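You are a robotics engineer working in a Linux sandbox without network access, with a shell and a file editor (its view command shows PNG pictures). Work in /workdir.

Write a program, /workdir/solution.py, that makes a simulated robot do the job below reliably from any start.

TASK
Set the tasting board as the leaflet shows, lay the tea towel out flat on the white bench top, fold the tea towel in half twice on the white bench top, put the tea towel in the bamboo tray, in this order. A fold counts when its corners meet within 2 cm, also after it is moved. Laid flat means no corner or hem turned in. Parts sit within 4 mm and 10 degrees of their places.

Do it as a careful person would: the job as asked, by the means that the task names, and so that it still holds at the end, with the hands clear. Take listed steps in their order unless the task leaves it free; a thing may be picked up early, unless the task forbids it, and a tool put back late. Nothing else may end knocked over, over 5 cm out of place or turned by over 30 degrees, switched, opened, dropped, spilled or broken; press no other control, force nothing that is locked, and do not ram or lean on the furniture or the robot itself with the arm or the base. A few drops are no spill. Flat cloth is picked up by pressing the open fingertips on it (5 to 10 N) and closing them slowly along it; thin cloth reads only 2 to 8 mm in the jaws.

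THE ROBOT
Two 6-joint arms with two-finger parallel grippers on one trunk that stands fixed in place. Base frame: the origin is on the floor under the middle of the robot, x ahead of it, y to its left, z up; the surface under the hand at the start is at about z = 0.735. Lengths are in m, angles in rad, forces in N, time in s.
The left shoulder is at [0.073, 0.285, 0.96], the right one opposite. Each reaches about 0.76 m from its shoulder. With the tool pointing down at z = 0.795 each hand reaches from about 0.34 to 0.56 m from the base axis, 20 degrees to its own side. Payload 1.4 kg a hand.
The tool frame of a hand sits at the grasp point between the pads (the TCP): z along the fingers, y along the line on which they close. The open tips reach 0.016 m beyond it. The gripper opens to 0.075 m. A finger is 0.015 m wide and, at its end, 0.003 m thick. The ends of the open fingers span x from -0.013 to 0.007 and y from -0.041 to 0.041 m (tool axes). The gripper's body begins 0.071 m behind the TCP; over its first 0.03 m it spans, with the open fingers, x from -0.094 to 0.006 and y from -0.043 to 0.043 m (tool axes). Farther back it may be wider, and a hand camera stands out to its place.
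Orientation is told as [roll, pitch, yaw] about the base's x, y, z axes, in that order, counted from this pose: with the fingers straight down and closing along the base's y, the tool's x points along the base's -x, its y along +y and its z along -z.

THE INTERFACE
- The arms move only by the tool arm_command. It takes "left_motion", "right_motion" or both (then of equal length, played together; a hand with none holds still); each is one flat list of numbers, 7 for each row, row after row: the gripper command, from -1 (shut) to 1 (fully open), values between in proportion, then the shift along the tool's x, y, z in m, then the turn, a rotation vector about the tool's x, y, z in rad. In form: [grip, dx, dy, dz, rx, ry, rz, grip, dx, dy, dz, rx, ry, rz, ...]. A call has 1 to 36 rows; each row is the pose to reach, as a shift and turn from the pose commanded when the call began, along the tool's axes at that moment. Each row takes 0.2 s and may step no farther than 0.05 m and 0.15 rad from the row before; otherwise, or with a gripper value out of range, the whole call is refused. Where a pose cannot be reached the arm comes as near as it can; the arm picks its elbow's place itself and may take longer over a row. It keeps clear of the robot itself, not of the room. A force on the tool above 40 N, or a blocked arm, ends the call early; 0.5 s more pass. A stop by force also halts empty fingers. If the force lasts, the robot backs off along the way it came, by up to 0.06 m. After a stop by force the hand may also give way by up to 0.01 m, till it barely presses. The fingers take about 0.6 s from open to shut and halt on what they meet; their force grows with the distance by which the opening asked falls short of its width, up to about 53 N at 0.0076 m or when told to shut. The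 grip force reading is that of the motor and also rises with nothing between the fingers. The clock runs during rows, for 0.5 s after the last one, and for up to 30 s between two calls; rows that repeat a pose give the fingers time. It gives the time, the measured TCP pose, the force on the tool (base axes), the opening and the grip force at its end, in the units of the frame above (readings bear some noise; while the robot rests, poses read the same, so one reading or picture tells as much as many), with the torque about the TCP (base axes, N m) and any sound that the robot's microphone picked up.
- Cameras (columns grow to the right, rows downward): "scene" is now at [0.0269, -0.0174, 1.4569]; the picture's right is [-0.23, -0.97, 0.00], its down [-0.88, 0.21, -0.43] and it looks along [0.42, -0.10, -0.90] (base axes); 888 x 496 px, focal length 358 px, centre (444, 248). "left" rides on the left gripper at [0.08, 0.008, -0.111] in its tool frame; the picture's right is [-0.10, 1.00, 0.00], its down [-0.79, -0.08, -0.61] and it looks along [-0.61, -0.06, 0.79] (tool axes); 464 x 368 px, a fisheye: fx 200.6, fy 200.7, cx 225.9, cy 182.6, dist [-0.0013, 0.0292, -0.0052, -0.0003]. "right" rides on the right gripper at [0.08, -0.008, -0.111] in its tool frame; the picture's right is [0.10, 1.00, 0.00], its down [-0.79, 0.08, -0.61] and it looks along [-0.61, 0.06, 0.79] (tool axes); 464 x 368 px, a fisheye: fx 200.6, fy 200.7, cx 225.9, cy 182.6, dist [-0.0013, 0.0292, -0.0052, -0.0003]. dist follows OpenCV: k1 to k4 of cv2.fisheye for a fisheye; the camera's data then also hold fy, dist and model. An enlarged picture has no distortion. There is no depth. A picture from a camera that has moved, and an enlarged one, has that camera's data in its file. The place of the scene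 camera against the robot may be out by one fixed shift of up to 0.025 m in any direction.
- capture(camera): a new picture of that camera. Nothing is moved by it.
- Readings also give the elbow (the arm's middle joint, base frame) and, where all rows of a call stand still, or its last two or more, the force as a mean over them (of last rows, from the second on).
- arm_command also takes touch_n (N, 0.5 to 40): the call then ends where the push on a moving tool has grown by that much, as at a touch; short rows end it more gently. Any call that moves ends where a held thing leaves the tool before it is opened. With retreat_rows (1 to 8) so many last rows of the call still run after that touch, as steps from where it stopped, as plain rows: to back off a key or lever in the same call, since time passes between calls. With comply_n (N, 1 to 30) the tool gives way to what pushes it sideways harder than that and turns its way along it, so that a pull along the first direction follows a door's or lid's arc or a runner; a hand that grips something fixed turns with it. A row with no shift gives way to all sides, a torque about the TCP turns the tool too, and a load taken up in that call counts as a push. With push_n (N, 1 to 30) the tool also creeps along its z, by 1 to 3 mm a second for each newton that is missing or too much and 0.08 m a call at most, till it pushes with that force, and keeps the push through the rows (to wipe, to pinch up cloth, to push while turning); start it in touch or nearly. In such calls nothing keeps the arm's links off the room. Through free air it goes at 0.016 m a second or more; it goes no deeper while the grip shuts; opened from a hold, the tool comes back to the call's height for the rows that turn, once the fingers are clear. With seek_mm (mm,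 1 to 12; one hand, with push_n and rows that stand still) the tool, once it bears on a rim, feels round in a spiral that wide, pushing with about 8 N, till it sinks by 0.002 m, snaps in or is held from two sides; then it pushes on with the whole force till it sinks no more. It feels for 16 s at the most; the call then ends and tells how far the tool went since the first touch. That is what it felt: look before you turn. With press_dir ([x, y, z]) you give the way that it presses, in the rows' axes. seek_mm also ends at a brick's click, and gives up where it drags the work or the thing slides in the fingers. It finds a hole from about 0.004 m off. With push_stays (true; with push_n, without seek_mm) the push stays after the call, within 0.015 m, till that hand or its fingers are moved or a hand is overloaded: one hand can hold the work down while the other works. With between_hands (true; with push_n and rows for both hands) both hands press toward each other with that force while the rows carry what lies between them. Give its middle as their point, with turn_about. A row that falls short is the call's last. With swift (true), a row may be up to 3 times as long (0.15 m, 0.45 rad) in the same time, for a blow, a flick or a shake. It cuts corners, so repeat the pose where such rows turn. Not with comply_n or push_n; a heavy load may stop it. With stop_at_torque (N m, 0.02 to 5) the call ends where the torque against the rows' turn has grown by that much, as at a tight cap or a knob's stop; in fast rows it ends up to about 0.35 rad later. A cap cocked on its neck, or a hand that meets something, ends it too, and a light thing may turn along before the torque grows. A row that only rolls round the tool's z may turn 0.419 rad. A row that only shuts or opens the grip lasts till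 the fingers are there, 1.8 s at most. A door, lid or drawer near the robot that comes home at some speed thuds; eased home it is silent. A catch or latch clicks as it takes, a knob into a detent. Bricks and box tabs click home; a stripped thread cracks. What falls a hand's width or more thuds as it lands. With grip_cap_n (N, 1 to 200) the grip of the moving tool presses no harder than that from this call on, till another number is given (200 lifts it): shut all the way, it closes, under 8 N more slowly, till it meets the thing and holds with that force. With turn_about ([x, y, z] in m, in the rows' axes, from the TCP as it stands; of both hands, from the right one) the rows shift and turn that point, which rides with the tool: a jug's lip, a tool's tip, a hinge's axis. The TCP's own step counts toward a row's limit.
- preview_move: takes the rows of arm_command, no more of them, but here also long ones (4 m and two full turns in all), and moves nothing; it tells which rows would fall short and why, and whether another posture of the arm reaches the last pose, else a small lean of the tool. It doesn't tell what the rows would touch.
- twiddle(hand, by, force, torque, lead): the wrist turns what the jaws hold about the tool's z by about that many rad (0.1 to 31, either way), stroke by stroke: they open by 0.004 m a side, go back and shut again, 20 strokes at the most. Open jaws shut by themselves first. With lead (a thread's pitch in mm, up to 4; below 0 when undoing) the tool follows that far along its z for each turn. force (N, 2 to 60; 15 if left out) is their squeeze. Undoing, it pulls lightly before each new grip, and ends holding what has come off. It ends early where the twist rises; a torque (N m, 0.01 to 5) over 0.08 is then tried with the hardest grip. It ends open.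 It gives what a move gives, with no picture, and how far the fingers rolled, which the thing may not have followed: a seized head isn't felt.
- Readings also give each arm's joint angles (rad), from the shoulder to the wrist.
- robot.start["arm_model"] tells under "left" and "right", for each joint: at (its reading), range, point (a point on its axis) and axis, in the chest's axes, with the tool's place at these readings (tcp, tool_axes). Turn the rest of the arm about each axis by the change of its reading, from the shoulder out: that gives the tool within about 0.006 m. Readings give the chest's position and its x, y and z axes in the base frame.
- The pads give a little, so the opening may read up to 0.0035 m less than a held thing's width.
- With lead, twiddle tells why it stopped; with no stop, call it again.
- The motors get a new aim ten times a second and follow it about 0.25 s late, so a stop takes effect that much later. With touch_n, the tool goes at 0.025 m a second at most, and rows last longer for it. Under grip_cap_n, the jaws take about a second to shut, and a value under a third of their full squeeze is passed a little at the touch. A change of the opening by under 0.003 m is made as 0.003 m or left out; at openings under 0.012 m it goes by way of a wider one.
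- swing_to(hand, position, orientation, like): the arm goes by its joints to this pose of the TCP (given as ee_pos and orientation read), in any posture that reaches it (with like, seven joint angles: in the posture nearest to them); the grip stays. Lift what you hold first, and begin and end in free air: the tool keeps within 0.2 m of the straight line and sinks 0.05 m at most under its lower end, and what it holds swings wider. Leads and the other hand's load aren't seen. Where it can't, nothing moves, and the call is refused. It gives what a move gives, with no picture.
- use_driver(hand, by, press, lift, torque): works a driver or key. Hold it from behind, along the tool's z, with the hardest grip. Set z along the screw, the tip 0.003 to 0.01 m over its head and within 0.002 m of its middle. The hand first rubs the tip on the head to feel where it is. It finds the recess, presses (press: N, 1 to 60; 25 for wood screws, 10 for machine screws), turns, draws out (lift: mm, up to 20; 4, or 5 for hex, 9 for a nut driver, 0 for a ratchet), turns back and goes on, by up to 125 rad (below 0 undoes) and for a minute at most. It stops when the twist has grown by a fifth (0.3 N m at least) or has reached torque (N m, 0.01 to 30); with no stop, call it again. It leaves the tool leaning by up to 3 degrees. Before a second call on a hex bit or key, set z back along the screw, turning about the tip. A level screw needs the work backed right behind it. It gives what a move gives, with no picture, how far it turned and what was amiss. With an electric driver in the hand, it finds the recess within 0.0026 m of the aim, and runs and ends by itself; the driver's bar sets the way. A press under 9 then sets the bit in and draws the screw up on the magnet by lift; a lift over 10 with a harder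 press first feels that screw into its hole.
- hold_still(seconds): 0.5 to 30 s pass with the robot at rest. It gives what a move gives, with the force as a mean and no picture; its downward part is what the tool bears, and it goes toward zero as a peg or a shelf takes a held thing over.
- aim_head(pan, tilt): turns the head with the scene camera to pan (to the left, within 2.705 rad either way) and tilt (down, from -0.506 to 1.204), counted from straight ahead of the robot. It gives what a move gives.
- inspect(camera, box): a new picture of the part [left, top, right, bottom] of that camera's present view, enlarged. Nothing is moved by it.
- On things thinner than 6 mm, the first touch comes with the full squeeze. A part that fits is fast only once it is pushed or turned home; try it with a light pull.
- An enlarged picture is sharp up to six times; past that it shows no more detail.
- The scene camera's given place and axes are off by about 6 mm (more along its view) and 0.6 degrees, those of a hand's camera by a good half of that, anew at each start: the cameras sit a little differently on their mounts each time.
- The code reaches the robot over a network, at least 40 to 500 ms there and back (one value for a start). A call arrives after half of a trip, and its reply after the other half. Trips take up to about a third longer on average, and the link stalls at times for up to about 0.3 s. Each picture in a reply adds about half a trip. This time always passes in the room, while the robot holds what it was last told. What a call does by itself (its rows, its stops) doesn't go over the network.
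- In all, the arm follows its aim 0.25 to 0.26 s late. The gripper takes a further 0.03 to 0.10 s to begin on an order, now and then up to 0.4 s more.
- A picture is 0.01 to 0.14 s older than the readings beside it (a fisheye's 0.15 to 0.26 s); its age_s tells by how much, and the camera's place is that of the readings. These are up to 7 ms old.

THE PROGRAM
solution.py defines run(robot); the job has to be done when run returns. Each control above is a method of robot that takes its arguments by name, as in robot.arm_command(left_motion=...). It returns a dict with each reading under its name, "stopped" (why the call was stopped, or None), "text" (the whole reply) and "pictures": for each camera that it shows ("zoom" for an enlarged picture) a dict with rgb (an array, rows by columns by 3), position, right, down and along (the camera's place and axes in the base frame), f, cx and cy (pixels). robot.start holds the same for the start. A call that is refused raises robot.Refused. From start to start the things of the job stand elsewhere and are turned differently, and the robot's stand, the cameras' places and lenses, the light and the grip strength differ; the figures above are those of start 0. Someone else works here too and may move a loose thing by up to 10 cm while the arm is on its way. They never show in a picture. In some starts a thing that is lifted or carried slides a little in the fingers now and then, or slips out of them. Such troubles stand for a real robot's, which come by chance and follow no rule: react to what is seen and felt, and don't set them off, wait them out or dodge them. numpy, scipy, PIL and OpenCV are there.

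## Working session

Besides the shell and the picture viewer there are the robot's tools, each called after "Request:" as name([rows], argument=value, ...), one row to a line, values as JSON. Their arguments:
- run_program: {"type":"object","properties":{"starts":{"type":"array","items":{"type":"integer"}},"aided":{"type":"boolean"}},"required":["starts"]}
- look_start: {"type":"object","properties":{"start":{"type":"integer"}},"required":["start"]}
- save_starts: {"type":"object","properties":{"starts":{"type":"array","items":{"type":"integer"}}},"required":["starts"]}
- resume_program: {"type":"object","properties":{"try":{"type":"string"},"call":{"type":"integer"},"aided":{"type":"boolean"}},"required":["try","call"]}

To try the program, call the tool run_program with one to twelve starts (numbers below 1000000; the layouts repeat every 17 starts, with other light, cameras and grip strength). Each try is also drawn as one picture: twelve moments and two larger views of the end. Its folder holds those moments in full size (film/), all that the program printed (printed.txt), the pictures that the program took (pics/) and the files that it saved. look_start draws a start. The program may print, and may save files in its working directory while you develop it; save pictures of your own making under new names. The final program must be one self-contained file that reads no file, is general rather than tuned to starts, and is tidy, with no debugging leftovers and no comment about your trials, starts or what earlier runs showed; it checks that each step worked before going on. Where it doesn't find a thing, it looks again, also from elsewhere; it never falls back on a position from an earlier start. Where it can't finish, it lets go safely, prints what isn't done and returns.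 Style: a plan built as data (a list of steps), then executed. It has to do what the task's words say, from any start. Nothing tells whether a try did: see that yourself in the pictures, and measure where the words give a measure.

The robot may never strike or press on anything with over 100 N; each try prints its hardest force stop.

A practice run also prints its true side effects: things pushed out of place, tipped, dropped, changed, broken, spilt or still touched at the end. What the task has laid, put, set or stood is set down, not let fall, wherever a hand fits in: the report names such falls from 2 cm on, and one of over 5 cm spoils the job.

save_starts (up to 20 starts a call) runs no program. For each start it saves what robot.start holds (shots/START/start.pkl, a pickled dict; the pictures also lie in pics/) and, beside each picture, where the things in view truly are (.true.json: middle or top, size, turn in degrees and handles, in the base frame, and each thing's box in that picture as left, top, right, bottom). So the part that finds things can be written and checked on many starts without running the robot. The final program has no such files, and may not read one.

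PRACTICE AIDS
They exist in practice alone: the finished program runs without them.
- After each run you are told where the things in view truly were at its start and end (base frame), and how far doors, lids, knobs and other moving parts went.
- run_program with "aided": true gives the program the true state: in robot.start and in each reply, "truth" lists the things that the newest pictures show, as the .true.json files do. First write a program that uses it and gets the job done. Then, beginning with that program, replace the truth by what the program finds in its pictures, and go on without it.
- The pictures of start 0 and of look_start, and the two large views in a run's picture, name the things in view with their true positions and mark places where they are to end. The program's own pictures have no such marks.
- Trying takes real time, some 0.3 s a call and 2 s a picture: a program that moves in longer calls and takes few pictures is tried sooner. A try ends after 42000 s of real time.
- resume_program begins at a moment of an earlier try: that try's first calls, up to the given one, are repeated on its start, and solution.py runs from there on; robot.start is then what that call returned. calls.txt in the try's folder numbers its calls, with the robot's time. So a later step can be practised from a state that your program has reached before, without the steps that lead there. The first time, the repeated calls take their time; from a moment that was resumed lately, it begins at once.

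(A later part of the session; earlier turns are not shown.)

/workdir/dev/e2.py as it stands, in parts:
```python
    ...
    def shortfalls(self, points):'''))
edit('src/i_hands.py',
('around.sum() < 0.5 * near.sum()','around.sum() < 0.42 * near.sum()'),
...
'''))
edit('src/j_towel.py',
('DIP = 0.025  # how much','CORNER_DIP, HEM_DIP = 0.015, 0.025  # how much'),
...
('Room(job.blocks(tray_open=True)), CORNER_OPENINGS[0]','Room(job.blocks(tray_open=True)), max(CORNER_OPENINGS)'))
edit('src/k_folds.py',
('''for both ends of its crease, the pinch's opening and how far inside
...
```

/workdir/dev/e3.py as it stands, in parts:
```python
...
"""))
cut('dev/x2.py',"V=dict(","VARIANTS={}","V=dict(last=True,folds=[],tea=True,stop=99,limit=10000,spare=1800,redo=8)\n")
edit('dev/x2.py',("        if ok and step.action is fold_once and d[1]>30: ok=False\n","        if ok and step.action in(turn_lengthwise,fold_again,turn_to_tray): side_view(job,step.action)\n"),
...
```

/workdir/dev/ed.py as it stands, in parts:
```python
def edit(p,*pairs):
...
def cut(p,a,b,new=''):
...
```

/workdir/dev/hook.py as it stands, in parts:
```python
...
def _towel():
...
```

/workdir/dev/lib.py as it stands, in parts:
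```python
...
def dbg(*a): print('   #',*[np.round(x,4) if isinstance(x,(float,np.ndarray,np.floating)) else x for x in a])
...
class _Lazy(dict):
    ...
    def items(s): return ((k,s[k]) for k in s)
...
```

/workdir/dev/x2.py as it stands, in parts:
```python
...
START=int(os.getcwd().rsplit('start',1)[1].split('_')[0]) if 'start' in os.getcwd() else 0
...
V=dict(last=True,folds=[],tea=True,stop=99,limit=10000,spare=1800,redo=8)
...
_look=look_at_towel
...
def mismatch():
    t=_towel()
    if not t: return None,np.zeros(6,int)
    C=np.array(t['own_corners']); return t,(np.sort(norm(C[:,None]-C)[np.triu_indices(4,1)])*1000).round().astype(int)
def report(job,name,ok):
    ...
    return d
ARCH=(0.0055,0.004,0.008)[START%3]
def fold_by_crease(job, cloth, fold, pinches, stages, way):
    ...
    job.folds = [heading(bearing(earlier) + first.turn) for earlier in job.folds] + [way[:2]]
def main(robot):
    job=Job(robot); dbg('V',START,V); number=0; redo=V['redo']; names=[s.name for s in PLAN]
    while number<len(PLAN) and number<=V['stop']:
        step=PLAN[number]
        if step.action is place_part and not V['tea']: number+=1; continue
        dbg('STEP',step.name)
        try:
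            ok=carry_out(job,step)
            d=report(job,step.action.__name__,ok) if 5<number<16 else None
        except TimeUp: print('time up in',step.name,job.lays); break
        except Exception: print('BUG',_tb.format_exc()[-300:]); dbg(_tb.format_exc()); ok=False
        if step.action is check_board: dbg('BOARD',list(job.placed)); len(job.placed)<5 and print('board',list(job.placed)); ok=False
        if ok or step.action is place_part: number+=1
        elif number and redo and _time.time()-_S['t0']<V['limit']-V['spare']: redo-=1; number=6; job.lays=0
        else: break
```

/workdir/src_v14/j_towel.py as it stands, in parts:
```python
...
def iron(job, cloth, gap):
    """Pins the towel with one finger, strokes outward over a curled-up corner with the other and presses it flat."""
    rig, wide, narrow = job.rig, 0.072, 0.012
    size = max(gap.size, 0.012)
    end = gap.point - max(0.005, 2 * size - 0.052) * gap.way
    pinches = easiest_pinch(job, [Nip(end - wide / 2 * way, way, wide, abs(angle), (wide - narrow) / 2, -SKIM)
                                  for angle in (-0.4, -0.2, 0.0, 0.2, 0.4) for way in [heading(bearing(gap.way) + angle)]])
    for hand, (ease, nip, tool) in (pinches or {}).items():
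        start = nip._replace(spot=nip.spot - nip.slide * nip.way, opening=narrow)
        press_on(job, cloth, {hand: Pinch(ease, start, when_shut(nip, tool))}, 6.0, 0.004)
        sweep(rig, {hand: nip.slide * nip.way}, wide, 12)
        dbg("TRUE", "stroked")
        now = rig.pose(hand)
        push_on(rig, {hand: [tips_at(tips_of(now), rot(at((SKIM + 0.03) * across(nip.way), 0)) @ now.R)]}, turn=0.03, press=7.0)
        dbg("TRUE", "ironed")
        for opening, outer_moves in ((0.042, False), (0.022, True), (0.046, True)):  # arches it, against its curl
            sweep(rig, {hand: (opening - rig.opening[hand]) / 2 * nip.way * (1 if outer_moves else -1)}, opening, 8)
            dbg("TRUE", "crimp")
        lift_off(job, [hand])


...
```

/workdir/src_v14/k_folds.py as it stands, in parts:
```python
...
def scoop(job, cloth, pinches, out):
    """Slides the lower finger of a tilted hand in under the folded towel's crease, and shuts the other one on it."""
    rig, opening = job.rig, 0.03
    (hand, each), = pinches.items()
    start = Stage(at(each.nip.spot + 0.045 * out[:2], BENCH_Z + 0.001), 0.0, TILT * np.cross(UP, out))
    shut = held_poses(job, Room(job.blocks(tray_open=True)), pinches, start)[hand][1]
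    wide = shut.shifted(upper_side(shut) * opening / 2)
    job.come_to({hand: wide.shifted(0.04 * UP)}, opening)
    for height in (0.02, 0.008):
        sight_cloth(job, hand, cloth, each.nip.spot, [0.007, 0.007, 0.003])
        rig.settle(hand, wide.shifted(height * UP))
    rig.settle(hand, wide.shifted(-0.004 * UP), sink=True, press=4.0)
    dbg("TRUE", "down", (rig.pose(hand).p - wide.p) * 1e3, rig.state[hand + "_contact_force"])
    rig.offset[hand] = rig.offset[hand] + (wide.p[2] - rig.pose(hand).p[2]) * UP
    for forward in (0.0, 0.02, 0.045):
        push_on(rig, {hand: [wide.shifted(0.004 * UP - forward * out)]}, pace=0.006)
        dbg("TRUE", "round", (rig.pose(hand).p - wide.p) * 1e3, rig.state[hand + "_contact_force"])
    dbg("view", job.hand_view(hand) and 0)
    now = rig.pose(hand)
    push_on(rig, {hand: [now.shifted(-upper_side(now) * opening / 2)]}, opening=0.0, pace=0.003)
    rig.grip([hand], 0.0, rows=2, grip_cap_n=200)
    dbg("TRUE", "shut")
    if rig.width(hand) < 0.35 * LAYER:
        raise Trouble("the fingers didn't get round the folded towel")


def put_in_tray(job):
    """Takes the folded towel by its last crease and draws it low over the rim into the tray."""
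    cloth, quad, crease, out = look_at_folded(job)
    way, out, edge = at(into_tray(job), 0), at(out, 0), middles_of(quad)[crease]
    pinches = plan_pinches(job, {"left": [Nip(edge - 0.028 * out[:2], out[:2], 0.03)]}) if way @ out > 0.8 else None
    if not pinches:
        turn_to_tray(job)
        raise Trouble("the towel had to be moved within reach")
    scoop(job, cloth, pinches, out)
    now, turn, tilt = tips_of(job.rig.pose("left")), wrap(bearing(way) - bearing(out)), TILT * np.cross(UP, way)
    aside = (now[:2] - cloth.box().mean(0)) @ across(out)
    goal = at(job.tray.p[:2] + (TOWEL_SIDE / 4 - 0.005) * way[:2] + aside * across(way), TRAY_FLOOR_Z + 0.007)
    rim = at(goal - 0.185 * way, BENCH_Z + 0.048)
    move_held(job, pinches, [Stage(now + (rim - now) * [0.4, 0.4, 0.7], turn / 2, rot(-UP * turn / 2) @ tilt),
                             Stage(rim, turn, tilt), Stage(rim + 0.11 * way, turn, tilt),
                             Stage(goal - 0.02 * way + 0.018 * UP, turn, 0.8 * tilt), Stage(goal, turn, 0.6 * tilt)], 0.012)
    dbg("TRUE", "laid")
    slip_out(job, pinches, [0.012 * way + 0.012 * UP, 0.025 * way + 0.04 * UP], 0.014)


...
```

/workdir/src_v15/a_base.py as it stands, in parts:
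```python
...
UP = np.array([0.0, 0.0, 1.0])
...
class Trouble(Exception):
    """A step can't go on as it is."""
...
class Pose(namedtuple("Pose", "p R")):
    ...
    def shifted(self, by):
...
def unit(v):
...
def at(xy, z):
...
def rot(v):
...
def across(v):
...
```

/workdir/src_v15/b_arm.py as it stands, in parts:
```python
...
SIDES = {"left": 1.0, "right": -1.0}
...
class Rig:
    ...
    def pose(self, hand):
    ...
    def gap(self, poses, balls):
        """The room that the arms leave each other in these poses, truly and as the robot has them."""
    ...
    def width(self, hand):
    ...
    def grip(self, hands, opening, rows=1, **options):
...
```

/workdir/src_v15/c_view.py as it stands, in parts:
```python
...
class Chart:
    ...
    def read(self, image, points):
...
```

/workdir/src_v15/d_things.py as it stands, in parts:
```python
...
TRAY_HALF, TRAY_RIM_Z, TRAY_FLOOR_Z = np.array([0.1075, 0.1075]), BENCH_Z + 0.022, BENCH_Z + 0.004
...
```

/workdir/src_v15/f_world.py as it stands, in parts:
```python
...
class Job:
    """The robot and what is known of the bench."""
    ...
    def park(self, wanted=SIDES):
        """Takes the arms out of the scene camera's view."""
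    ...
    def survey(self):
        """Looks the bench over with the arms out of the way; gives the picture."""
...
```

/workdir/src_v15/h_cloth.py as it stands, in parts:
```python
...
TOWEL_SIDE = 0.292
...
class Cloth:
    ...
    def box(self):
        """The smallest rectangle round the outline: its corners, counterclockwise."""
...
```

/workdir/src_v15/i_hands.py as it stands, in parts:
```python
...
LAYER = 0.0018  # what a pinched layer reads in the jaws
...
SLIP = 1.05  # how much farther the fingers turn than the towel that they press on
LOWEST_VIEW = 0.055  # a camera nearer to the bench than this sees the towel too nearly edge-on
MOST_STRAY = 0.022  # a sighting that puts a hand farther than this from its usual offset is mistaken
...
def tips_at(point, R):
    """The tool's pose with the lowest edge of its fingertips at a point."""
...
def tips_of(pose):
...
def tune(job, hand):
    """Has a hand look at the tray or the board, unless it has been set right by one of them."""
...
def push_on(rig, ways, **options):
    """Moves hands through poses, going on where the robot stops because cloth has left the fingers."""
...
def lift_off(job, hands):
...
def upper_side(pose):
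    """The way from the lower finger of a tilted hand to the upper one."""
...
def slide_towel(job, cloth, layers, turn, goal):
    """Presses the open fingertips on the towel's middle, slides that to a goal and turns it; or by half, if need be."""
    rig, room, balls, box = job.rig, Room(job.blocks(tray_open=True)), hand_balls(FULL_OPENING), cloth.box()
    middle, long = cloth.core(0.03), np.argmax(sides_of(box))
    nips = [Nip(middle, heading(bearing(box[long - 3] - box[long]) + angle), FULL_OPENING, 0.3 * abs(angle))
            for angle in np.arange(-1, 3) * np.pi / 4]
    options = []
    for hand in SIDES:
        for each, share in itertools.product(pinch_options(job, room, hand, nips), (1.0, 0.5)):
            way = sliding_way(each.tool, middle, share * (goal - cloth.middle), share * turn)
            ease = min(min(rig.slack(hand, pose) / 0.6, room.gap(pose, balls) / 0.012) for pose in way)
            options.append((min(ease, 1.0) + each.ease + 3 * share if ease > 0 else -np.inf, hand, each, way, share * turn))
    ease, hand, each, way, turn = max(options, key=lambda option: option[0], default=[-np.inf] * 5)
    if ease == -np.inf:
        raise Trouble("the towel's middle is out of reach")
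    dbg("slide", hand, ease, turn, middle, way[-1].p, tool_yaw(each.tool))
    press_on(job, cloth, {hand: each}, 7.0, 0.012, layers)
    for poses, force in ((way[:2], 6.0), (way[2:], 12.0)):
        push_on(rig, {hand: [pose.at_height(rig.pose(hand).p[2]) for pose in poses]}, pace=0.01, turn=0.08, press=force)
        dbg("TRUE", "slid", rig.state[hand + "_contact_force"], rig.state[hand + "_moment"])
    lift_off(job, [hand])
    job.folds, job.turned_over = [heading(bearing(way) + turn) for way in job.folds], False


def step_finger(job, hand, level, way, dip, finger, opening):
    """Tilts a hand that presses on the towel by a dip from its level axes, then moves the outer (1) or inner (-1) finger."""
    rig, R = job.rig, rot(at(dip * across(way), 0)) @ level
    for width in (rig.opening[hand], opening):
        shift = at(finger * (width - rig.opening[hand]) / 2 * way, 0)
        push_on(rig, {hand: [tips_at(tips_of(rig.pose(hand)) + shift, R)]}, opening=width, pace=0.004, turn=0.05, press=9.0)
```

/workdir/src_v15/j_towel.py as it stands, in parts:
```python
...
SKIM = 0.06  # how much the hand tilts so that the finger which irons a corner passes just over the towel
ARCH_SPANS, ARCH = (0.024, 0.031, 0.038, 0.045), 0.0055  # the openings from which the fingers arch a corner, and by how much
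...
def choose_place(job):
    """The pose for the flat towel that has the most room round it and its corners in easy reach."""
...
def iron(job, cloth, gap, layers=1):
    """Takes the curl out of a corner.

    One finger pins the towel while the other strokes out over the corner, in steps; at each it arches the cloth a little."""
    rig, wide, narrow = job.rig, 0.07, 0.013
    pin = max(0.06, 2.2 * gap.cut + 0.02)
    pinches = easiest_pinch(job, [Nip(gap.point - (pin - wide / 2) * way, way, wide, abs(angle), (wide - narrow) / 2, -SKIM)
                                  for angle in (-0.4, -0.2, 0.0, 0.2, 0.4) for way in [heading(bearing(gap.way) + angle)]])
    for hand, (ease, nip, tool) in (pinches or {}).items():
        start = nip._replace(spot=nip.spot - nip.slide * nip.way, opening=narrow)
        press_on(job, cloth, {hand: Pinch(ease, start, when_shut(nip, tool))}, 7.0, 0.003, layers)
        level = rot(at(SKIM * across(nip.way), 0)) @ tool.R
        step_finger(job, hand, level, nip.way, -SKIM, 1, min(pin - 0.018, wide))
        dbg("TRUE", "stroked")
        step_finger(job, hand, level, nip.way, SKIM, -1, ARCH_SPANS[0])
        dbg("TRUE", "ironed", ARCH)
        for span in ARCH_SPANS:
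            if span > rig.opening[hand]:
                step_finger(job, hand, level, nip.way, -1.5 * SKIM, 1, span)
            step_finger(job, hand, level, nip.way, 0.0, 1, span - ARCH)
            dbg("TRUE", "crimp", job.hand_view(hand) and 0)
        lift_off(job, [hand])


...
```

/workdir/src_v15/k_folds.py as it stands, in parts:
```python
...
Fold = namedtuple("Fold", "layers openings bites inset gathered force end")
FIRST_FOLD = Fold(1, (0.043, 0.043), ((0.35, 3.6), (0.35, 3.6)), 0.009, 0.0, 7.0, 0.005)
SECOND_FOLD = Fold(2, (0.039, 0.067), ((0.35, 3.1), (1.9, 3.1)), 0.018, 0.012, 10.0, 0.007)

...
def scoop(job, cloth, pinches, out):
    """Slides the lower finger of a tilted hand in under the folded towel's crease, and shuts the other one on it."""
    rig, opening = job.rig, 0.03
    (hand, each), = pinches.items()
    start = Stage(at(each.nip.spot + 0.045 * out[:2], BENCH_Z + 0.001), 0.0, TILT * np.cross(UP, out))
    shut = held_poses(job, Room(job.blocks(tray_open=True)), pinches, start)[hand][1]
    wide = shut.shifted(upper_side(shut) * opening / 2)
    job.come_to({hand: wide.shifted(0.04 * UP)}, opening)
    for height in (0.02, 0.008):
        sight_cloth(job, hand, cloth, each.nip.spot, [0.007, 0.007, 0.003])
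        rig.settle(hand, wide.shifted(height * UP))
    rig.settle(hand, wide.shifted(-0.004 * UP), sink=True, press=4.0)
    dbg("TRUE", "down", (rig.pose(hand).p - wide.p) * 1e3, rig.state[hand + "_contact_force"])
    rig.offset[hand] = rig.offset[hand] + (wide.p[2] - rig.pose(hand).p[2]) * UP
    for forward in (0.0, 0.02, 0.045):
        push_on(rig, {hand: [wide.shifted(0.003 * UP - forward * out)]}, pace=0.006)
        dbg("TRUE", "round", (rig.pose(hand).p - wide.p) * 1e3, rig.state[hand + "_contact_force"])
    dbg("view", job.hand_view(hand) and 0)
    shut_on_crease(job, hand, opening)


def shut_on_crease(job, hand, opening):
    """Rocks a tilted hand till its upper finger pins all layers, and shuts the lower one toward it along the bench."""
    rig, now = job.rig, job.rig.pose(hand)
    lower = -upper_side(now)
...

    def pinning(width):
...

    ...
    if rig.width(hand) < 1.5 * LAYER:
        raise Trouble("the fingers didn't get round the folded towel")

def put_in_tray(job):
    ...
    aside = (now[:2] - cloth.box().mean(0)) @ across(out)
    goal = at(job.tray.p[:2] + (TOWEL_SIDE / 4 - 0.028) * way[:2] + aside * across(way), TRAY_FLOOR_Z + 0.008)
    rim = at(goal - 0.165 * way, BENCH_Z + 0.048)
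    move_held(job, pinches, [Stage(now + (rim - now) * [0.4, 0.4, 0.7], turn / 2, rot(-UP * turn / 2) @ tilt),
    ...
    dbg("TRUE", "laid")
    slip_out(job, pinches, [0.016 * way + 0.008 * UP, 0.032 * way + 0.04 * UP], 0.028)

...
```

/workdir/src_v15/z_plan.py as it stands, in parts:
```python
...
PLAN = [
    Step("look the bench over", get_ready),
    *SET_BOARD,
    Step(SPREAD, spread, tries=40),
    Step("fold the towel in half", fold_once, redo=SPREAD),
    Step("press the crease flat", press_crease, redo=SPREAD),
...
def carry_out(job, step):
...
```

```bash
cd /workdir/dev; cat > e1.py <<'EOF'
from ed import *
cut('src/k_folds.py','    shut_on_crease(job, hand, opening)\n\n\ndef shut_on','        raise Trouble("the fingers didn\'t get round','''    now = rig.pose(hand)
    push_on(rig, {hand: [now.shifted(-upper_side(now) * opening / 2)]}, opening=0.0, pace=0.003)
    rig.grip([hand], 0.0, rows=2, grip_cap_n=200)
    dbg("TRUE", "shut")
    if rig.width(hand) < 0.35 * LAYER:
''')
edit('src/k_folds.py',('wide.shifted(0.003 * UP - forward','wide.shifted(0.004 * UP - forward'),
 ('(TOWEL_SIDE / 4 - 0.028) * way[:2] + aside * across(way), TRAY_FLOOR_Z + 0.008)','(TOWEL_SIDE / 4 - 0.005) * way[:2] + aside * across(way), TRAY_FLOOR_Z + 0.007)'),
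 ('goal - 0.165 * way','goal - 0.185 * way'),
 ('[0.016 * way + 0.008 * UP, 0.032 * way + 0.04 * UP], 0.028)','[0.012 * way + 0.012 * UP, 0.025 * way + 0.04 * UP], 0.014)'),
 ('Fold(2, (0.039, 0.067), ((0.35, 3.1), (1.9, 3.1)), 0.018, 0.012,','Fold(2, (0.043, 0.073), ((0.35, 3.1), (1.9, 3.1)), 0.018, 0.018,'))
cut('src/i_hands.py','def step_finger(','','''def walk_fingers(job, hand, level, tip, way, stances):
    """Takes a hand that presses on the towel through stances on the way out to a corner's tip.

    A stance is the hand's dip from its level axes, which it takes first, and how far the two fingers are from the tip."""
    rig = job.rig
    for (_, *before), (dip, *after) in zip(stances, stances[1:]):
        for inner, outer in (before, after):
            middle = at(tip - ((inner + outer) / 2 - TAUT) * way, tips_of(rig.pose(hand))[2])
            push_on(rig, {hand: [tips_at(middle, rot(at(dip * across(way), 0)) @ level)]},
                    opening=inner - outer, pace=0.004, turn=0.05, press=9.0)
        dbg("TRUE", "stance", inner, outer, 1e3 * ((tip - tips_of(rig.pose(hand))[:2]) @ way - (inner + outer) / 2))
''')
edit('src/i_hands.py',('LOWEST_VIEW =','TAUT = 0.008  # how far a hand that walks out to a corner leads its fingers, so that it pushes no wrinkle in\nLOWEST_VIEW ='))
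cut('src/j_towel.py','        level = rot(at(SKIM','        lift_off(job, [hand])\n\n\ndef pull_hem','''        stroked = max(0.018, pin - wide)
        foot = stroked + ARCH_SPANS[0]
        stances = [(-SKIM, pin, pin - narrow), (-SKIM, pin, stroked), (SKIM, foot, stroked), (0.0, foot, stroked + ARCH)]
        for span in ARCH_SPANS[1:]:
            stances += [(-1.5 * SKIM, foot, foot - span), (0.0, foot, foot - span + ARCH)]
        walk_fingers(job, hand, rot(at(SKIM * across(nip.way), 0)) @ tool.R, gap.point, nip.way, stances)
''')
edit('src/j_towel.py',('    rig, wide, narrow = job.rig, 0.07, 0.013\n    pin = max(0.06, 2.2 * gap.cut + 0.02)\n','    wide, narrow, pin = 0.07, 0.013, max(0.06, 2.2 * gap.cut + 0.02)\n'))
cut('dev/x2.py','ARCH=(0.0055','def main(robot)')
EOF
python3 e1.py; timeout 500 python3 mock.py 0 5 2>&1 | tail -5
cd ../runs; for r in 066_start250 066_start256 066_start259 066_start252; do echo $r; grep -n "STEP\|PRINT" $r/dbg.txt | cut -c1-110 | head -40; done; head -5 066_start250/calls.txt
```

```text
0 [ 0.41 -0.09] over hemlay i0 i1 i2 i3 n 4 f1 [ 0.41 -0.07] 0.00 0.00 iron 2 s1.6 turn f2 [ 0.43 -0.03] 0.00 0.01 iron 3 s-1.6 turn tray 
5 [0.4 0.1] over hemlay i0 i1 i2 i3 n 4 f1 [0.42 0.14] 0.00 0.00 iron 2 s1.9 turn f2 [0.42 0.16] 0.00 0.01 iron 3 s-1.6 turn tray 
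066_start250
2:   0    0.0 STEP look the bench over
10:  15    6.3 STEP lay the towel out flat
118: 188  234.6 PRINT spread  0.97 [1 3 1 3] n188 t779
119: 188  234.6 STEP fold the towel in half
160: 251  305.2 PRINT fold_on  0.51 [7 8] n251 t990
161: 251  305.2 STEP press the crease flat
187: 291  355.0 PRINT press_c  0.51 [6 8] n291 t1076
188: 291  355.0 STEP iron the corners
225: 380  456.4 PRINT iron_co  0.5 [5 5] n380 t1383
226: 380  456.4 STEP turn the towel lengthwise
274: 450  531.1 PRINT turn_le  0.5 [4 5] n450 t1570
275: 450  531.1 STEP fold the towel in half again
326: 527  618.5 PRINT fold_ag  0.27 [12 13 21] n527 t1972
327: 527  618.5 STEP iron the top corner
351: 578  670.0 PRINT iron_co  0.27 [15 17 26] n578 t2167
352: 578  670.0 STEP turn the towel to the tray
382: 622  712.9 PRINT turn_to  0.27 [14 17 25] n622 t2277
383: 622  712.9 STEP put the towel in the tray
407: 666  765.5 PRINT put_in_  0.26 [15 17 21] n666 t2463
408: 666  765.5 STEP check the towel in the tray
419: 681  769.5 PRINT check_t  0.26 [15 17 21] n681 t2479
420: 681  769.5 STEP check the board
430: 695  769.5 PRINT board []
431: 695  769.5 STEP lay the towel out flat
619:1001 1176.2 PRINT time up in lay the towel out flat 6
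066_start256
2:   0    0.0 STEP look the bench over
7:  12    6.0 STEP lay the towel out flat
303: 481  578.2 PRINT spread  0.95 [1 1 2 2] n481 t1869
304: 481  578.2 STEP fold the towel in half
344: 544  648.7 PRINT fold_on  0.51 [ 5 10] n544 t2107
345: 544  648.7 STEP press the crease flat
366: 578  692.7 PRINT press_c  0.51 [ 5 10] n578 t2185
367: 578  692.7 STEP iron the corners
400: 663  787.8 PRINT iron_co  0.5 [7 8] n663 t2559
401: 663  787.8 STEP turn the towel lengthwise
439: 723  856.2 PRINT turn_le  0.51 [5 6] n723 t2711
440: 723  856.2 STEP fold the towel in half again
478: 786  924.0 PRINT fold_ag  0.26 [14 16 17] n786 t2979
479: 786  924.0 STEP iron the top corner
501: 835  973.2 PRINT iron_co  0.26 [13 13 15] n835 t3200
502: 835  973.2 STEP turn the towel to the tray
524: 871 1013.2 PRINT turn_to  0.27 [12 13 14] n871 t3300
525: 871 1013.2 STEP put the towel in the tray
545: 911 1062.6 PRINT put_in_  0.28 [21 33 33] n911 t3474
546: 911 1062.6 STEP check the towel in the tray
554: 923 1066.8 PRINT check_t  0.28 [21 33 33] n923 t3487
555: 923 1066.8 STEP check the board
561: 933 1066.8 PRINT board []
066_start259
2:   0    0.0 STEP look the bench over
6:  11    5.9 STEP lay the towel out flat
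70: 126  178.5 PRINT spread  0.97 [2 5 1 1] n126 t560
71: 126  178.5 STEP fold the towel in half
101: 168  246.9 PRINT fold the towel in half: the right hand's way is out of reach
108: 189  268.4 PRINT fold the towel in half: the towel doesn't lie flat
109: 189  268.4 PRINT fold_on FAILED 0.43 [29 55] n189 t853
110: 189  268.4 STEP lay the towel out flat
272: 473  648.1 PRINT spread  0.97 [2 4 2 1] n473 t2111
273: 473  648.1 STEP fold the towel in half
307: 520  710.6 PRINT fold the towel in half: the right hand's way is out of reach
314: 541  732.8 PRINT fold the towel in half: the towel doesn't lie flat
315: 541  732.8 PRINT fold_on FAILED 0.5 [ 5 19] n541 t2362
316: 541  732.8 STEP lay the towel out flat
363: 617  844.0 PRINT lay the towel out flat: the fingers didn't get a good hold of the towel
411: 698  954.8 PRINT lay the towel out flat: the fingers didn't get a good hold of the towel
517: 882 1212.9 PRINT time up in lay the towel out flat 8
066_start252
2:   0    0.0 STEP look the bench over
6:  11    6.3 STEP lay the towel out flat
36:  55  102.3 PRINT lay the towel out flat: stopped in row 2 (right hand): the force on the tool passed its l
91: 145  259.3 PRINT lay the towel out flat: the left hand's way is out of reach
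131: 220  385.4 PRINT spread  0.96 [1 1 7 4] n220 t1406
132: 220  385.4 STEP fold the towel in half
174: 284  483.8 PRINT fold_on  0.52 [5 5] n284 t1675
175: 284  483.8 STEP press the crease flat
196: 317  547.3 PRINT press_c  0.51 [4 5] n317 t1765
197: 317  547.3 STEP iron the corners
234: 405  683.6 PRINT iron_co  0.51 [4 8] n405 t2231
235: 405  683.6 STEP turn the towel lengthwise
258: 439  735.4 PRINT turn_le  0.51 [5 6] n439 t2355
259: 439  735.4 STEP fold the towel in half again
310: 517  863.1 PRINT fold_ag  0.28 [27 31 52] n517 t2863
311: 517  863.1 STEP iron the top corner
331: 563  933.2 PRINT iron_co  0.28 [28 30 50] n563 t3110
332: 563  933.2 STEP turn the towel to the tray
355: 597  983.7 PRINT turn the towel to the tray: the corners of the folded towel don't meet
356: 597  983.7 PRINT turn_to FAILED 0.28 [28 30 50] n597 t3218
1 1.2 s aim_head
2 6.3 s arm_command
3 6.4 s capture
4 6.8 s inspect
5 7.6 s inspect
```

```bash
cd /workdir/runs; grep -n " 53[01]\.[0-9] s\| 52[5-9]\.[0-9] s" 066_start250/calls.txt; sed -n 270,351p 066_start250/dbg.txt | cut -c1-210; cat ../dev/u4.py
```

```text
444:444 531.1 s arm_command
445:445 531.2 s capture
446:446 531.5 s inspect
447:447 531.9 s inspect
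 449  531.1 not a cup [ 0.206 -0.648] 0.0
 449  531.1 survey [ 0.479 -0.396  0.751] -95.5374 [] ('teapot', [0.33, -0.399, 0.735]) ('lid', [0.239, -0.423, 0.735]) ('cup', [0.345, -0.173, 0.735]) ('cup', [0.306, -0.252, 0.735]) ('cup', [0.268, -0.528, 0.
 450  531.1 TRUE look 0.5 0.746 [[268, 85, 737], [272, 82, 736], [552, 73, 736], [554, 76, 737]]
 450  531.1 FOLDED 1 [0.299 0.146 0.292 0.146] [0.299 0.15  0.299 0.15 ] [0.005 0.001 0.009 0.003] 0.5096
 450  531.1 PRINT turn_le  0.5 [4 5] n450 t1570
 450  531.1 STEP fold the towel in half again
 458  531.1 not a cup [ 0.258 -0.654] 0.0938
 459  531.1 not a cup [0.506 0.532] 0.1458
 460  531.1 not a cup [0.446 0.532] 0.0833
 461  531.1 not a cup [ 0.332 -0.648] 0.0
 462  531.1 not a cup [ 0.396 -0.654] 0.0
 463  531.1 not a cup [ 0.2  -0.65] 0.0833
 464  531.1 not a cup [ 0.44  -0.654] 0.0
 464  531.1 survey [ 0.479 -0.396  0.751] -95.5332 [] ('teapot', [0.33, -0.399, 0.735]) ('lid', [0.239, -0.423, 0.735]) ('cup', [0.345, -0.173, 0.735]) ('cup', [0.306, -0.252, 0.735]) ('cup', [0.268, -0.527, 0.
 465  531.1 TRUE look 0.5 0.746 [[268, 85, 737], [272, 82, 736], [552, 73, 736], [554, 76, 737]]
 465  531.1 FOLDED 1 [0.299 0.146 0.292 0.146] [0.299 0.15  0.299 0.15 ] [0.005 0.001 0.009 0.003] 0.5095
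 465  531.1 PREVIEW ok
 465  531.1 crease pinches ('right', [0.42, -0.046], [0.04, 0.72, -0.7], 1.51, 0.64) ('left', [0.427, 0.066], [-0.04, -0.66, -0.75], -1.63, np.float64(0.33))
 465  531.1 lay plan 1.4914 [0.445 0.03  0.742] [-1. -0. -0.] 0.0612
 470  552.2 cloth seen right [ 2.166  7.33  -7.498] [ 0.011  0.667 -1.561] 0.7158
 472  553.6 cloth seen left [ 0.762 -0.423 -2.515] [-1.273 -0.238 -0.533] 0.7312
 475  557.5 tip seen right [-2.5  5.   0. ] 0.9677 [-5.197 -2.347  7.487]
 475  557.5 hover right [-2.549  4.474  7.876]
 477  559.6 tip seen right [ 0. -0.  0.] 0.9642 [-5.197 -2.347  7.487]
 477  559.6 hover right [-0.949  0.674  9.176]
 479  561.6 tip seen right [1.5 1.  0. ] 0.9425 [-3.697 -1.347  7.31 ]
 479  561.6 pressed right -0.1764 [1.251 0.574 0.   ] [0.2, -1.2, 13.0]
 481  563.9 tip seen left [-2.5  0.   0. ] 0.9613 [-3.041 -1.045  2.643]
 481  563.9 hover left [-4.47   1.235  6.827]
 483  566.0 tip seen left [1. 0. 0.] 0.9668 [-2.041 -1.045  2.643]
 483  566.0 hover left [ 0.63  -0.965 10.227]
 485  568.4 tip seen left [ 2. -1.  0.] 0.958 [-0.041 -2.045  1.817]
 485  568.4 pressed left -0.8266 [3.43  0.235 0.   ] [-0.9, 0.0, 10.6]
 488  572.0 tip seen left [-2.  1.  0.] 0.9649 [-2.041 -1.045  1.817]
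 488  572.0 hover left [-1.155  1.852 10.   ]
 490  574.1 tip seen left [0. 0. 0.] 0.9686 [-2.041 -1.045  1.817]
 490  574.1 hover left [-0.855  1.352 10.4  ]
 492  576.5 tip seen left [ 2. -1.  0.] 0.9412 [-0.041 -2.045  1.517]
 492  576.5 pressed left -0.3 [0.23  1.335 0.   ] [-0.2, 0.3, 10.1]
 492  576.5 TRUE pressed 0.49 0.746 [[270, 87, 738], [274, 84, 736], [552, 74, 736], [553, 77, 737]] ('l', [428, 67, 737], 64.8) ('r', [421, -45, 737], 39.2)
 497  588.9 TRUE gathered [0, 0] 0.42 0.765 [[302, 100, 738], [305, 96, 736], [522, 90, 736], [522, 92, 737]] ('l', [428, 67, 737], 10.8) ('r', [421, -42, 737], 10.8)
 499  591.2 TRUE shut 0.41 0.767 [[304, 101, 737], [307, 97, 736], [520, 91, 736], [518, 93, 737]] ('l', [430, 63, 740], 3.8) ('r', [422, -40, 739], 3.8)
 500  592.2 TRUE lifted 0.41 0.782 [[308, 104, 737], [311, 100, 736], [518, 92, 736], [510, 95, 737]] ('l', [430, 62, 755], 3.8) ('r', [421, -41, 749], 3.8)
 505  597.2 TRUE hung [0, 0] 0.07 0.913 [[406, 74, 765], [407, 67, 765], [425, 74, 764], [427, 81, 777]] ('l', [430, 61, 883], 3.8) ('r', [420, -45, 895], 3.8)
 507  602.2 TRUE ready 0.07 0.912 [[624, 103, 767], [626, 99, 770], [640, 99, 766], [641, 110, 785]] ('l', [644, 82, 884], 3.8) ('r', [639, -23, 891], 3.8)
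 508  605.0 TRUE laid [[0.49, 0.72, -0.49], [0.53, -0.67, -0.51]] 0.26 0.764 [[540, 95, 736], [548, 85, 739], [546, 95, 738], [536, 103, 738]] ('l', [444, 82, 745], 3.5) ('r', [429, -25, 743], 3.8)
 510  607.8 TRUE opened 0.25 0.769 [[542, 92, 736], [550, 83, 738], [548, 92, 738], [538, 100, 738]] ('l', [449, 80, 752], 14.3) ('r', [434, -24, 749], 14.3)
 511  609.6 TRUE out 0.27 0.76 [[542, 92, 736], [550, 83, 738], [548, 92, 738], [538, 100, 738]] ('l', [401, 82, 756], 14.3) ('r', [391, -23, 756], 14.3)
 521  618.5 not a cup [ 0.186 -0.652] 0.0
 522  618.5 not a cup [ 0.316 -0.652] 0.0
 523  618.5 not a cup [0.506 0.532] 0.1458
 524  618.5 not a cup [0.446 0.532] 0.0
 525  618.5 not a cup [ 0.252 -0.654] 0.0
 526  618.5 not a cup [ 0.364 -0.648] 0.0
 526  618.5 survey [ 0.479 -0.396  0.751] -95.525 [] ('teapot', [0.33, -0.399, 0.735]) ('lid', [0.239, -0.423, 0.735]) ('cup', [0.345, -0.173, 0.735]) ('cup', [0.306, -0.252, 0.735]) ('cup', [0.268, -0.527, 0.7
 527  618.5 TRUE look 0.27 0.76 [[542, 92, 736], [550, 83, 738], [548, 92, 738], [538, 100, 738]]
 527  618.5 PRINT fold_ag  0.27 [12 13 21] n527 t1972
 527  618.5 STEP iron the top corner
 535  618.5 not a cup [0.506 0.532] 0.1458
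 536  618.5 not a cup [0.446 0.532] 0.1042
 537  618.5 not a cup [ 0.38 -0.65] 0.0
 538  618.5 not a cup [ 0.33 -0.65] 0.0
 539  618.5 not a cup [ 0.242 -0.652] 0.0
 540  618.5 not a cup [ 0.42  -0.652] 0.0
 541  618.5 not a cup [ 0.198 -0.648] 0.0
 541  618.5 survey [ 0.479 -0.396  0.751] -95.5262 [] ('teapot', [0.33, -0.399, 0.735]) ('lid', [0.239, -0.423, 0.735]) ('cup', [0.345, -0.173, 0.735]) ('cup', [0.306, -0.252, 0.735]) ('cup', [0.268, -0.527, 0.
 542  618.5 TRUE look 0.27 0.76 [[542, 92, 736], [550, 83, 738], [548, 92, 738], [538, 100, 738]]
 542  618.5 FOLDED 2 [0.154 0.144 0.152 0.154] [0.16 0.16 0.16 0.16] [0.005 0.005 0.008 0.01 ] 0.2684
 542  618.5 PREVIEW ok
 546  635.7 cloth seen left [ 1.197 -2.941  1.876] [-1.369  0.829 -0.87 ] 0.7405
 549  638.9 tip seen left [ 0. -1.  0.] 0.9661 [-1.869  0.788 -1.917]
 549  638.9 hover left [-1.209 -1.95  12.62 ]
 551  641.3 tip seen left [0. 0. 0.] 0.9525 [-1.869  0.788  0.063]
 551  641.3 pressed left 1.98 [-3.309 -1.75   0.   ] [-4.5, 2.8, 8.6]
 551  641.3 TRUE pressed 0.27 0.76 [[541, 93, 736], [549, 84, 738], [547, 93, 739], [538, 100, 741]] ('l', [526, 52, 739], 12.2)
 553  643.8 TRUE stroked 0.27 0.76 [[539, 90, 736], [547, 79, 736], [544, 89, 741], [536, 99, 741]] ('l', [530, 58, 739], 41.6)
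 555  646.8 TRUE ironed 0.004 0.27 0.759 [[536, 85, 735], [544, 74, 736], [542, 84, 738], [534, 94, 738]] ('l', [533, 60, 740], 24.0)
 559  650.3 TRUE crimp 0 0.27 0.76 [[535, 83, 735], [542, 72, 736], [540, 82, 738], [533, 93, 737]] ('l', [531, 58, 740], 20.3)
 565  656.1 TRUE crimp 0 0.27 0.761 [[532, 80, 735], [539, 69, 736], [536, 78, 736], [533, 94, 738]] ('l', [533, 59, 740], 24.8)
 571  662.0 TRUE crimp 0 0.27 0.76 [[529, 77, 736], [539, 70, 736], [534, 75, 736], [532, 92, 736]] ('l', [533, 60, 739], 34.3)
 577  667.9 TRUE crimp 0 0.27 0.76 [[528, 76, 736], [538, 69, 738], [534, 76, 738], [530, 92, 737]] ('l', [534, 61, 738], 41.3)
 578  670.0 PRINT iron_co  0.27 [15 17 26] n578 t2167
from lib import *
# fold-2 pinch analysis: corners along (u) and across (v) relative to the loose-side tips
f=lambda v:','.join('%d'%round(x) for x in v)
for d in sorted(glob.glob('/workdir/runs/'+sys.argv[1]+'*')):
    try: M=pickle.load(open(d+'/marks.pkl','rb'))
    except Exception: continue
    for i,m in enumerate(M):
        if m['tag']!='gathered' or len(M)<i+9 or M[i+2]['tag']!='lifted' or M[i+8]['tag']!='look': continue
        P=M[i-1]; h=max(SIDES,key=lambda h:P['w'][h]); T={k:tips_of(Pose(*P['tools'][k])) for k in SIDES}; v=unit((T[h]-T[OTHER[h]])[:2]); u=across(v)*np.sign(across(v)[0])
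        o=np.argsort(P['C'][:,:2]@u); o=list(o[:2][np.argsort(-P['C'][o[:2],2])])+list(o[2:][np.argsort(P['C'][o[2:],2])])
        U=lambda m:(m['C'][o,:2]-tips_of(Pose(*m['tools'][h]))[:2])@u*1e3
        Vv=lambda m:(m['C'][o,:2]-tips_of(Pose(*m['tools'][h]))[:2])@v*1e3
        E=M[i+8]['C'][o]; L=M[i+5]; v2=unit((L['tools'][h][0]-L['tools'][OTHER[h]][0])[:2]); u2=across(v2)*np.sign(across(v2)[0]); e=(E-E.mean(0))*1e3
        dh=[(M[i+1]['tools'][k][0]-P['tools'][k][0])[:2]@u*1e3 for k in(h,OTHER[h])]
        print(d[-3:],m['n'],'u',f(U(P)),'v',f(Vv(P)),'| shut',f(U(M[i+1])),'v',f(Vv(M[i+1])),'hand',f(dh),'w%.1f,%.1f'%(M[i+1]['w'][h]*1e3,M[i+1]['w'][OTHER[h]]*1e3),'| hung v',f(Vv(M[i+3])),'| end u',f(e[:,:2]@u2),'v',f(e[:,:2]@v2),'z',f(E[:,2]*1e3-735))
```

```bash
cd /workdir/dev; cat > x3.py <<'EOF'
exec(open('/workdir/dev/x2.py').read().split('def main(robot)')[0])
_nips=crease_nips
def crease_nips(fold,ends):
    N=_nips(fold,ends)
    if fold.layers==2:
        N={h:[n._replace(spot=n.spot+o*n.way*np.sign(n.way[0])) for n in each] for (h,each),o in zip(N.items(),V.get('off',(0,0)))}
    return N
if 'code' in V: exec(V['code'])
def main(robot):
    job=Job(robot); dbg('V',START,V)
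    job.survey(); loose=job.loose; job.loose_parts=lambda view:loose
    for hand in SIDES: tune(job,hand)
    job.place=choose_place(job); job.park()
    t=_towel(); C=np.array(t['own_corners'])[:,:2]; first=V['first']
    if first>7:
        c=_look(job,2); out=unit(c.middle-C.mean(0)); b=c.box(); ax=unit(np.roll(b,-1,0)-b)
        ways=sorted(ax,key=lambda a:-a@out)
        job.folds=[ways[0]] if first<=11 else sorted(ways[:2],key=lambda a:a@V['last'])
        job.curled_end=-np.sign(job.folds[0][1]) if first==11 else 1.0
    for number in V['steps']:
        step=PLAN[number]; dbg('STEP',step.name)
        ok=carry_out(job,step); report(job,step.action.__name__,ok)
        if not ok: break
EOF
cat > variants.py <<'EOF'
VARIANTS={('run',67):dict(first=11,steps=[11,12,13,14,15],off=(0,0)),
('run',68):dict(first=11,steps=[11],off=(0.004,0.005)),
('run',69):dict(first=11,steps=[11],off=(-0.004,-0.005)),
}
EOF
python3 build.py x3.py
```

```text
3048 lines
```

Request:
resume_program(try="066_start250", call=444, aided=true)

```text
start 250: the program ran to its end; ended at 566 s after 42 calls; force stops 0; side effects: none; picture: runs/067_start250/film.png
truly, at the start (base frame, m): tasting board middle [0.466, -0.393, 0.743], turned -95.0 degrees; clay teapot middle [0.318, -0.397, 0.759], turned -105.0 degrees; teapot lid middle [0.228, -0.42, 0.748], turned -41.0 degrees; tasting cup middle [0.294, -0.249, 0.752], turned -87.0 degrees; tasting cup middle [0.256, -0.523, 0.752], turned -70.0 degrees; tasting cup middle [0.333, -0.171, 0.752], turned -93.0 degrees; tea towel middle [0.457, -0.053, 0.75], its own corners [[0.47, 0.049, 0.736], [0.441, -0.038, 0.736], [0.502, -0.148, 0.736], [0.488, 0.008, 0.74]], 28% lying open; white bench top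 top [0.52, -0.06, 0.735], turned -90.0 degrees; bamboo tray top [0.36, 0.275, 0.739], turned -90.0 degrees; bamboo tray middle [0.36, 0.275, 0.746], turned -90.0 degrees
truly, at the end (base frame, m): tasting board middle [0.466, -0.393, 0.743], turned -95.0 degrees; clay teapot middle [0.318, -0.397, 0.759], turned -105.0 degrees; teapot lid middle [0.228, -0.42, 0.748], turned -41.0 degrees; tasting cup middle [0.294, -0.249, 0.752], turned -87.0 degrees; tasting cup middle [0.256, -0.523, 0.752], turned -70.0 degrees; tasting cup middle [0.333, -0.171, 0.752], turned -93.0 degrees; tea towel middle [0.41, 0.014, 0.737], its own corners [[0.268, 0.085, 0.737], [0.272, 0.082, 0.736], [0.552, 0.073, 0.736], [0.554, 0.076, 0.737]], 50% lying open; white bench top top [0.52, -0.06, 0.735], turned -90.0 degrees; bamboo tray top [0.36, 0.275, 0.739], turned -90.0 degrees
fold the towel in half again: the towel had to be moved within reach
fold the towel in half again: the towel had to be moved within reach
fold the towel in half again: the towel had to be moved within reach
fold_ag FAILED 0.5 [4 5] n42 t50
real 49 clock 553.9 calls 42
```

```bash
cd /workdir/runs; grep -v "not a\|survey" 067_start250/dbg.txt | cut -c1-330 | head -40; sed -n 1,106p ../src/d_space.py
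```

```text
   0    0.0 V 250 {'last': True, 'folds': [], 'tea': True, 'stop': 99, 'limit': 10000, 'spare': 1800, 'redo': 8, 'first': 11, 'steps': [11, 12, 13, 14, 15], 'off': (0, 0)}
  16  541.9 fingers left [-0.001  0.001 -0.   ] 0.875
  16  541.9 slab seen [-20.118   2.298  -7.094] [0.957 1.181 4.102] 0.9238
  20  548.6 fingers right [-0.009 -0.004  0.006] 1.0
  20  548.6 slab seen [-20.749   7.017  -7.622] [-0.538  3.918  2.929] 0.8848
  24  553.9 TRUE look 0.5 0.746 [[268, 85, 737], [272, 82, 736], [552, 73, 736], [554, 76, 737]]
  24  553.9 STEP fold the towel in half again
  27  553.9 TRUE look 0.5 0.746 [[268, 85, 737], [272, 82, 736], [552, 73, 736], [554, 76, 737]]
  27  553.9 FOLDED 1 [0.299 0.146 0.292 0.146] [0.299 0.15  0.299 0.15 ] [0.005 0.001 0.009 0.003] 0.5096
  27  553.9 lengthwise (0.0, 0.0) 0.0 1.0
  30  553.9 TRUE look 0.5 0.746 [[268, 85, 737], [272, 82, 736], [552, 73, 736], [554, 76, 737]]
  30  553.9 FOLDED 1 [0.299 0.146 0.292 0.146] [0.299 0.15  0.299 0.15 ] [0.005 0.001 0.009 0.003] 0.5096
  30  553.9  
  30  553.9 PRINT fold the towel in half again: the towel had to be moved within reach
  33  553.9 TRUE look 0.5 0.746 [[268, 85, 737], [272, 82, 736], [552, 73, 736], [554, 76, 737]]
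  33  553.9 FOLDED 1 [0.299 0.147 0.292 0.146] [0.299 0.15  0.299 0.15 ] [0.005 0.001 0.009 0.003] 0.5097
  33  553.9 lengthwise (0.0, 0.0) 0.0 1.0
  36  553.9 TRUE look 0.5 0.746 [[268, 85, 737], [272, 82, 736], [552, 73, 736], [554, 76, 737]]
  36  553.9 FOLDED 1 [0.299 0.146 0.292 0.146] [0.299 0.15  0.299 0.15 ] [0.005 0.001 0.009 0.003] 0.5096
  36  553.9  
  36  553.9 PRINT fold the towel in half again: the towel had to be moved within reach
  39  553.9 TRUE look 0.5 0.746 [[268, 85, 737], [272, 82, 736], [552, 73, 736], [554, 76, 737]]
  39  553.9 FOLDED 1 [0.299 0.146 0.292 0.146] [0.299 0.15  0.299 0.15 ] [0.005 0.001 0.009 0.003] 0.5097
  39  553.9 lengthwise (0.0, 0.0) 0.0 1.0
  42  553.9 TRUE look 0.5 0.746 [[268, 85, 737], [272, 82, 736], [552, 73, 736], [554, 76, 737]]
  42  553.9 FOLDED 1 [0.299 0.146 0.292 0.146] [0.299 0.15  0.299 0.15 ] [0.005 0.001 0.009 0.003] 0.5097
  42  553.9  
  42  553.9 PRINT fold the towel in half again: the towel had to be moved within reach
  42  553.9 PRINT fold_ag FAILED 0.5 [4 5] n42 t50
# ---------------------------------------------------------------- room for the hands

# An upright block from the bench to its top, with its corners rounded by a radius that adds to its size.
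Block = namedtuple("Block", "pose half radius top")
ROBOT_BLOCKS = [Block(upright([-0.04, 0, 0]), np.array([0.2, 0.425]), 0.0, 0.85),
                *(Block(upright(shoulder(hand)), np.zeros(2), 0.08, 1.05) for hand in SIDES)]


def hand_balls(opening):
    """Balls (x, y, z, radius) in the tool's axes that stand for the fingers, the gripper and its camera."""
    balls = [(x, side * (opening / 2 + 0.002 + 0.06 * back), TIP - 0.003 - back, 0.003 + 0.06 * back)
             for side in (-1, 1) for back in (0.0, 0.01, 0.02, 0.032, 0.044, 0.056)
             for x in np.linspace(0.003, -0.005 - back, 2 + int(back / 0.012))]
    balls += [(x, side * (opening / 2 + 0.004), -0.047, 0.009) for side in (-1, 1) for x in (-0.072, -0.087)]
    balls += [(x, y, -0.085, 0.016) for x in (-0.08, -0.044, -0.008) for y in (-0.03, 0.0, 0.03)]
    balls += [(-0.044, 0, -0.125, 0.04), (-0.044, 0, -0.175, 0.05), (0.08, 0, -0.111, 0.018), (0.035, 0, -0.135, 0.012)]
    return np.array(balls)


def robot_mask(rig, view):
    """The part of a picture that the robot's base, arms and hands take up."""
    cube = np.array(list(itertools.product((-1, 1), repeat=3)))
    clouds = [cube * [0.165, 0.43, 0.05] + [0, 0, 0.8]]
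    for hand in SIDES:
        tool, joints, _ = arm_at(hand, joints_for(hand, rig.reading(hand)))
        links = [*joints[1:5], tool([-0.044, 0, -0.09])]
        clouds += [np.concatenate([a + 0.045 * cube, b + 0.045 * cube]) for a, b in zip(links, links[1:])]
        clouds += [tool(ball[:3] + ball[3] * cube) for ball in hand_balls(rig.width(hand))]
    return view.covered(clouds, 2)


class Room:
    """Blocks to keep clear of."""

    def __init__(self, blocks):
        self.blocks = list(blocks)
        self.middles = np.array([block.pose.p[:2] for block in self.blocks]).reshape(-1, 1, 2)
        self.axes = np.array([block.pose.R[:2, :2] for block in self.blocks]).reshape(-1, 2, 2)
        self.halves = np.array([block.half for block in self.blocks]).reshape(-1, 1, 2)
        self.radii, self.tops = np.array([block[2:] for block in self.blocks]).reshape(-1, 2).T[..., None]

    def distance(self, points):
        outside = np.abs((points[:, :2] - self.middles) @ self.axes) - self.halves
        beside = norm(np.maximum(outside, 0)) + np.minimum(outside.max(-1), 0) - self.radii
        return np.maximum(beside, points[:, 2] - self.tops).min(0, initial=1.0)

    def gap(self, tool, balls):
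        """The least distance of balls that ride on the tool."""
        return (self.distance(tool(balls[:, :3])) - balls[:, 3]).min()


def arms_gap(poses, balls):
    """How much room to spare the two hands, and the forearms behind them, leave each other in these poses."""
    gaps = []
    for cloud, margin in ((balls, 0.03), (HULL, 0.016)):
        left, right = (poses[hand](cloud[:, :3]) for hand in SIDES)
        gaps.append((norm(left[:, None] - right) - cloud[:, 3:] - cloud[:, 3]).min() - margin)
    left, right = (np.linspace(*arm_at(hand, joints_for(hand, poses[hand]))[1][[2, 4]], 7) for hand in SIDES)
    return min(*gaps, norm(left[:, None] - right).min() - 0.15)


def facing_out(hand, point):
    """The heading from a shoulder to a point."""
    return bearing(np.asarray(point)[:2] - shoulder(hand)[:2])


def tool_yaw(pose):
    return wrap(bearing(pose.R[:, 1]) - np.pi / 2)


def drawn_in(rig, hand, pose, least=0.2):
    """The pose, brought toward the shoulder, or else away from the robot, as far as it takes for the arm to reach it."""
    out = at(heading(facing_out(hand, pose.p)), 0)
    shifts = [*np.outer(np.arange(0, 0.2, 0.005), -out), *np.outer(np.arange(0.01, 0.1, 0.01), [1, 0, 0]),
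              *np.outer(np.arange(0.02, 0.2, 0.02), out)]
    return next((pose.shifted(by) for by in shifts if rig.slack(hand, pose.shifted(by)) > least), pose)


def way_round(rig, hand, a, b):
    """Poses from a to b round the shoulder, with the wrist turning the way that it can."""
    ends = []
    for pose in (a, b):
        out = facing_out(hand, pose.p)
        ends.append([out, norm((pose.p - shoulder(hand))[:2]), wrap(tool_yaw(pose) - out), pose.p[2]])
    ends = np.array(ends)
    tilts = [Pose(np.zeros(3), rot(-UP * tool_yaw(pose)) @ pose.R) for pose in (a, b)]
    count = max(2, math.ceil(norm(b.p - a.p) / 0.028), math.ceil(norm(rotvec(a.R.T @ b.R)) / 0.1),
                math.ceil(abs(ends[1, 2] - ends[0, 2]) / 0.2))
    way = []
    for share in np.arange(1, count) / count:
        out, radius, turn, z = ends[0] + share * (ends[1] - ends[0])
        place = at(shoulder(hand)[:2] + radius * heading(out), z)
        way.append(drawn_in(rig, hand, Pose(place, rot(UP * (out + turn)) @ tilts[0].toward(tilts[1], share).R), 0.05))
    return way + [b]


def way_over(rig, hand, b, balls, room, spare=0.014):
    """The lowest way that rises from where the hand is, keeps clear of the room and ends straight over b."""
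    a = rig.pose(hand)
    for z in np.arange(max(a.p[2], b.p[2]), max(a.p[2], b.p[2]) + 0.2, 0.005):
        up, over = (drawn_in(rig, hand, pose.at_height(z), 0.02) for pose in (a, b))
        way = way_round(rig, hand, up, over)
        ends = min(room.gap(up, balls), room.gap(over, balls), spare)
        if ends > 0.4 * spare and all(room.gap(pose, balls) >= ends - 0.001 for pose in way):
            break
    return [up, *way]
```

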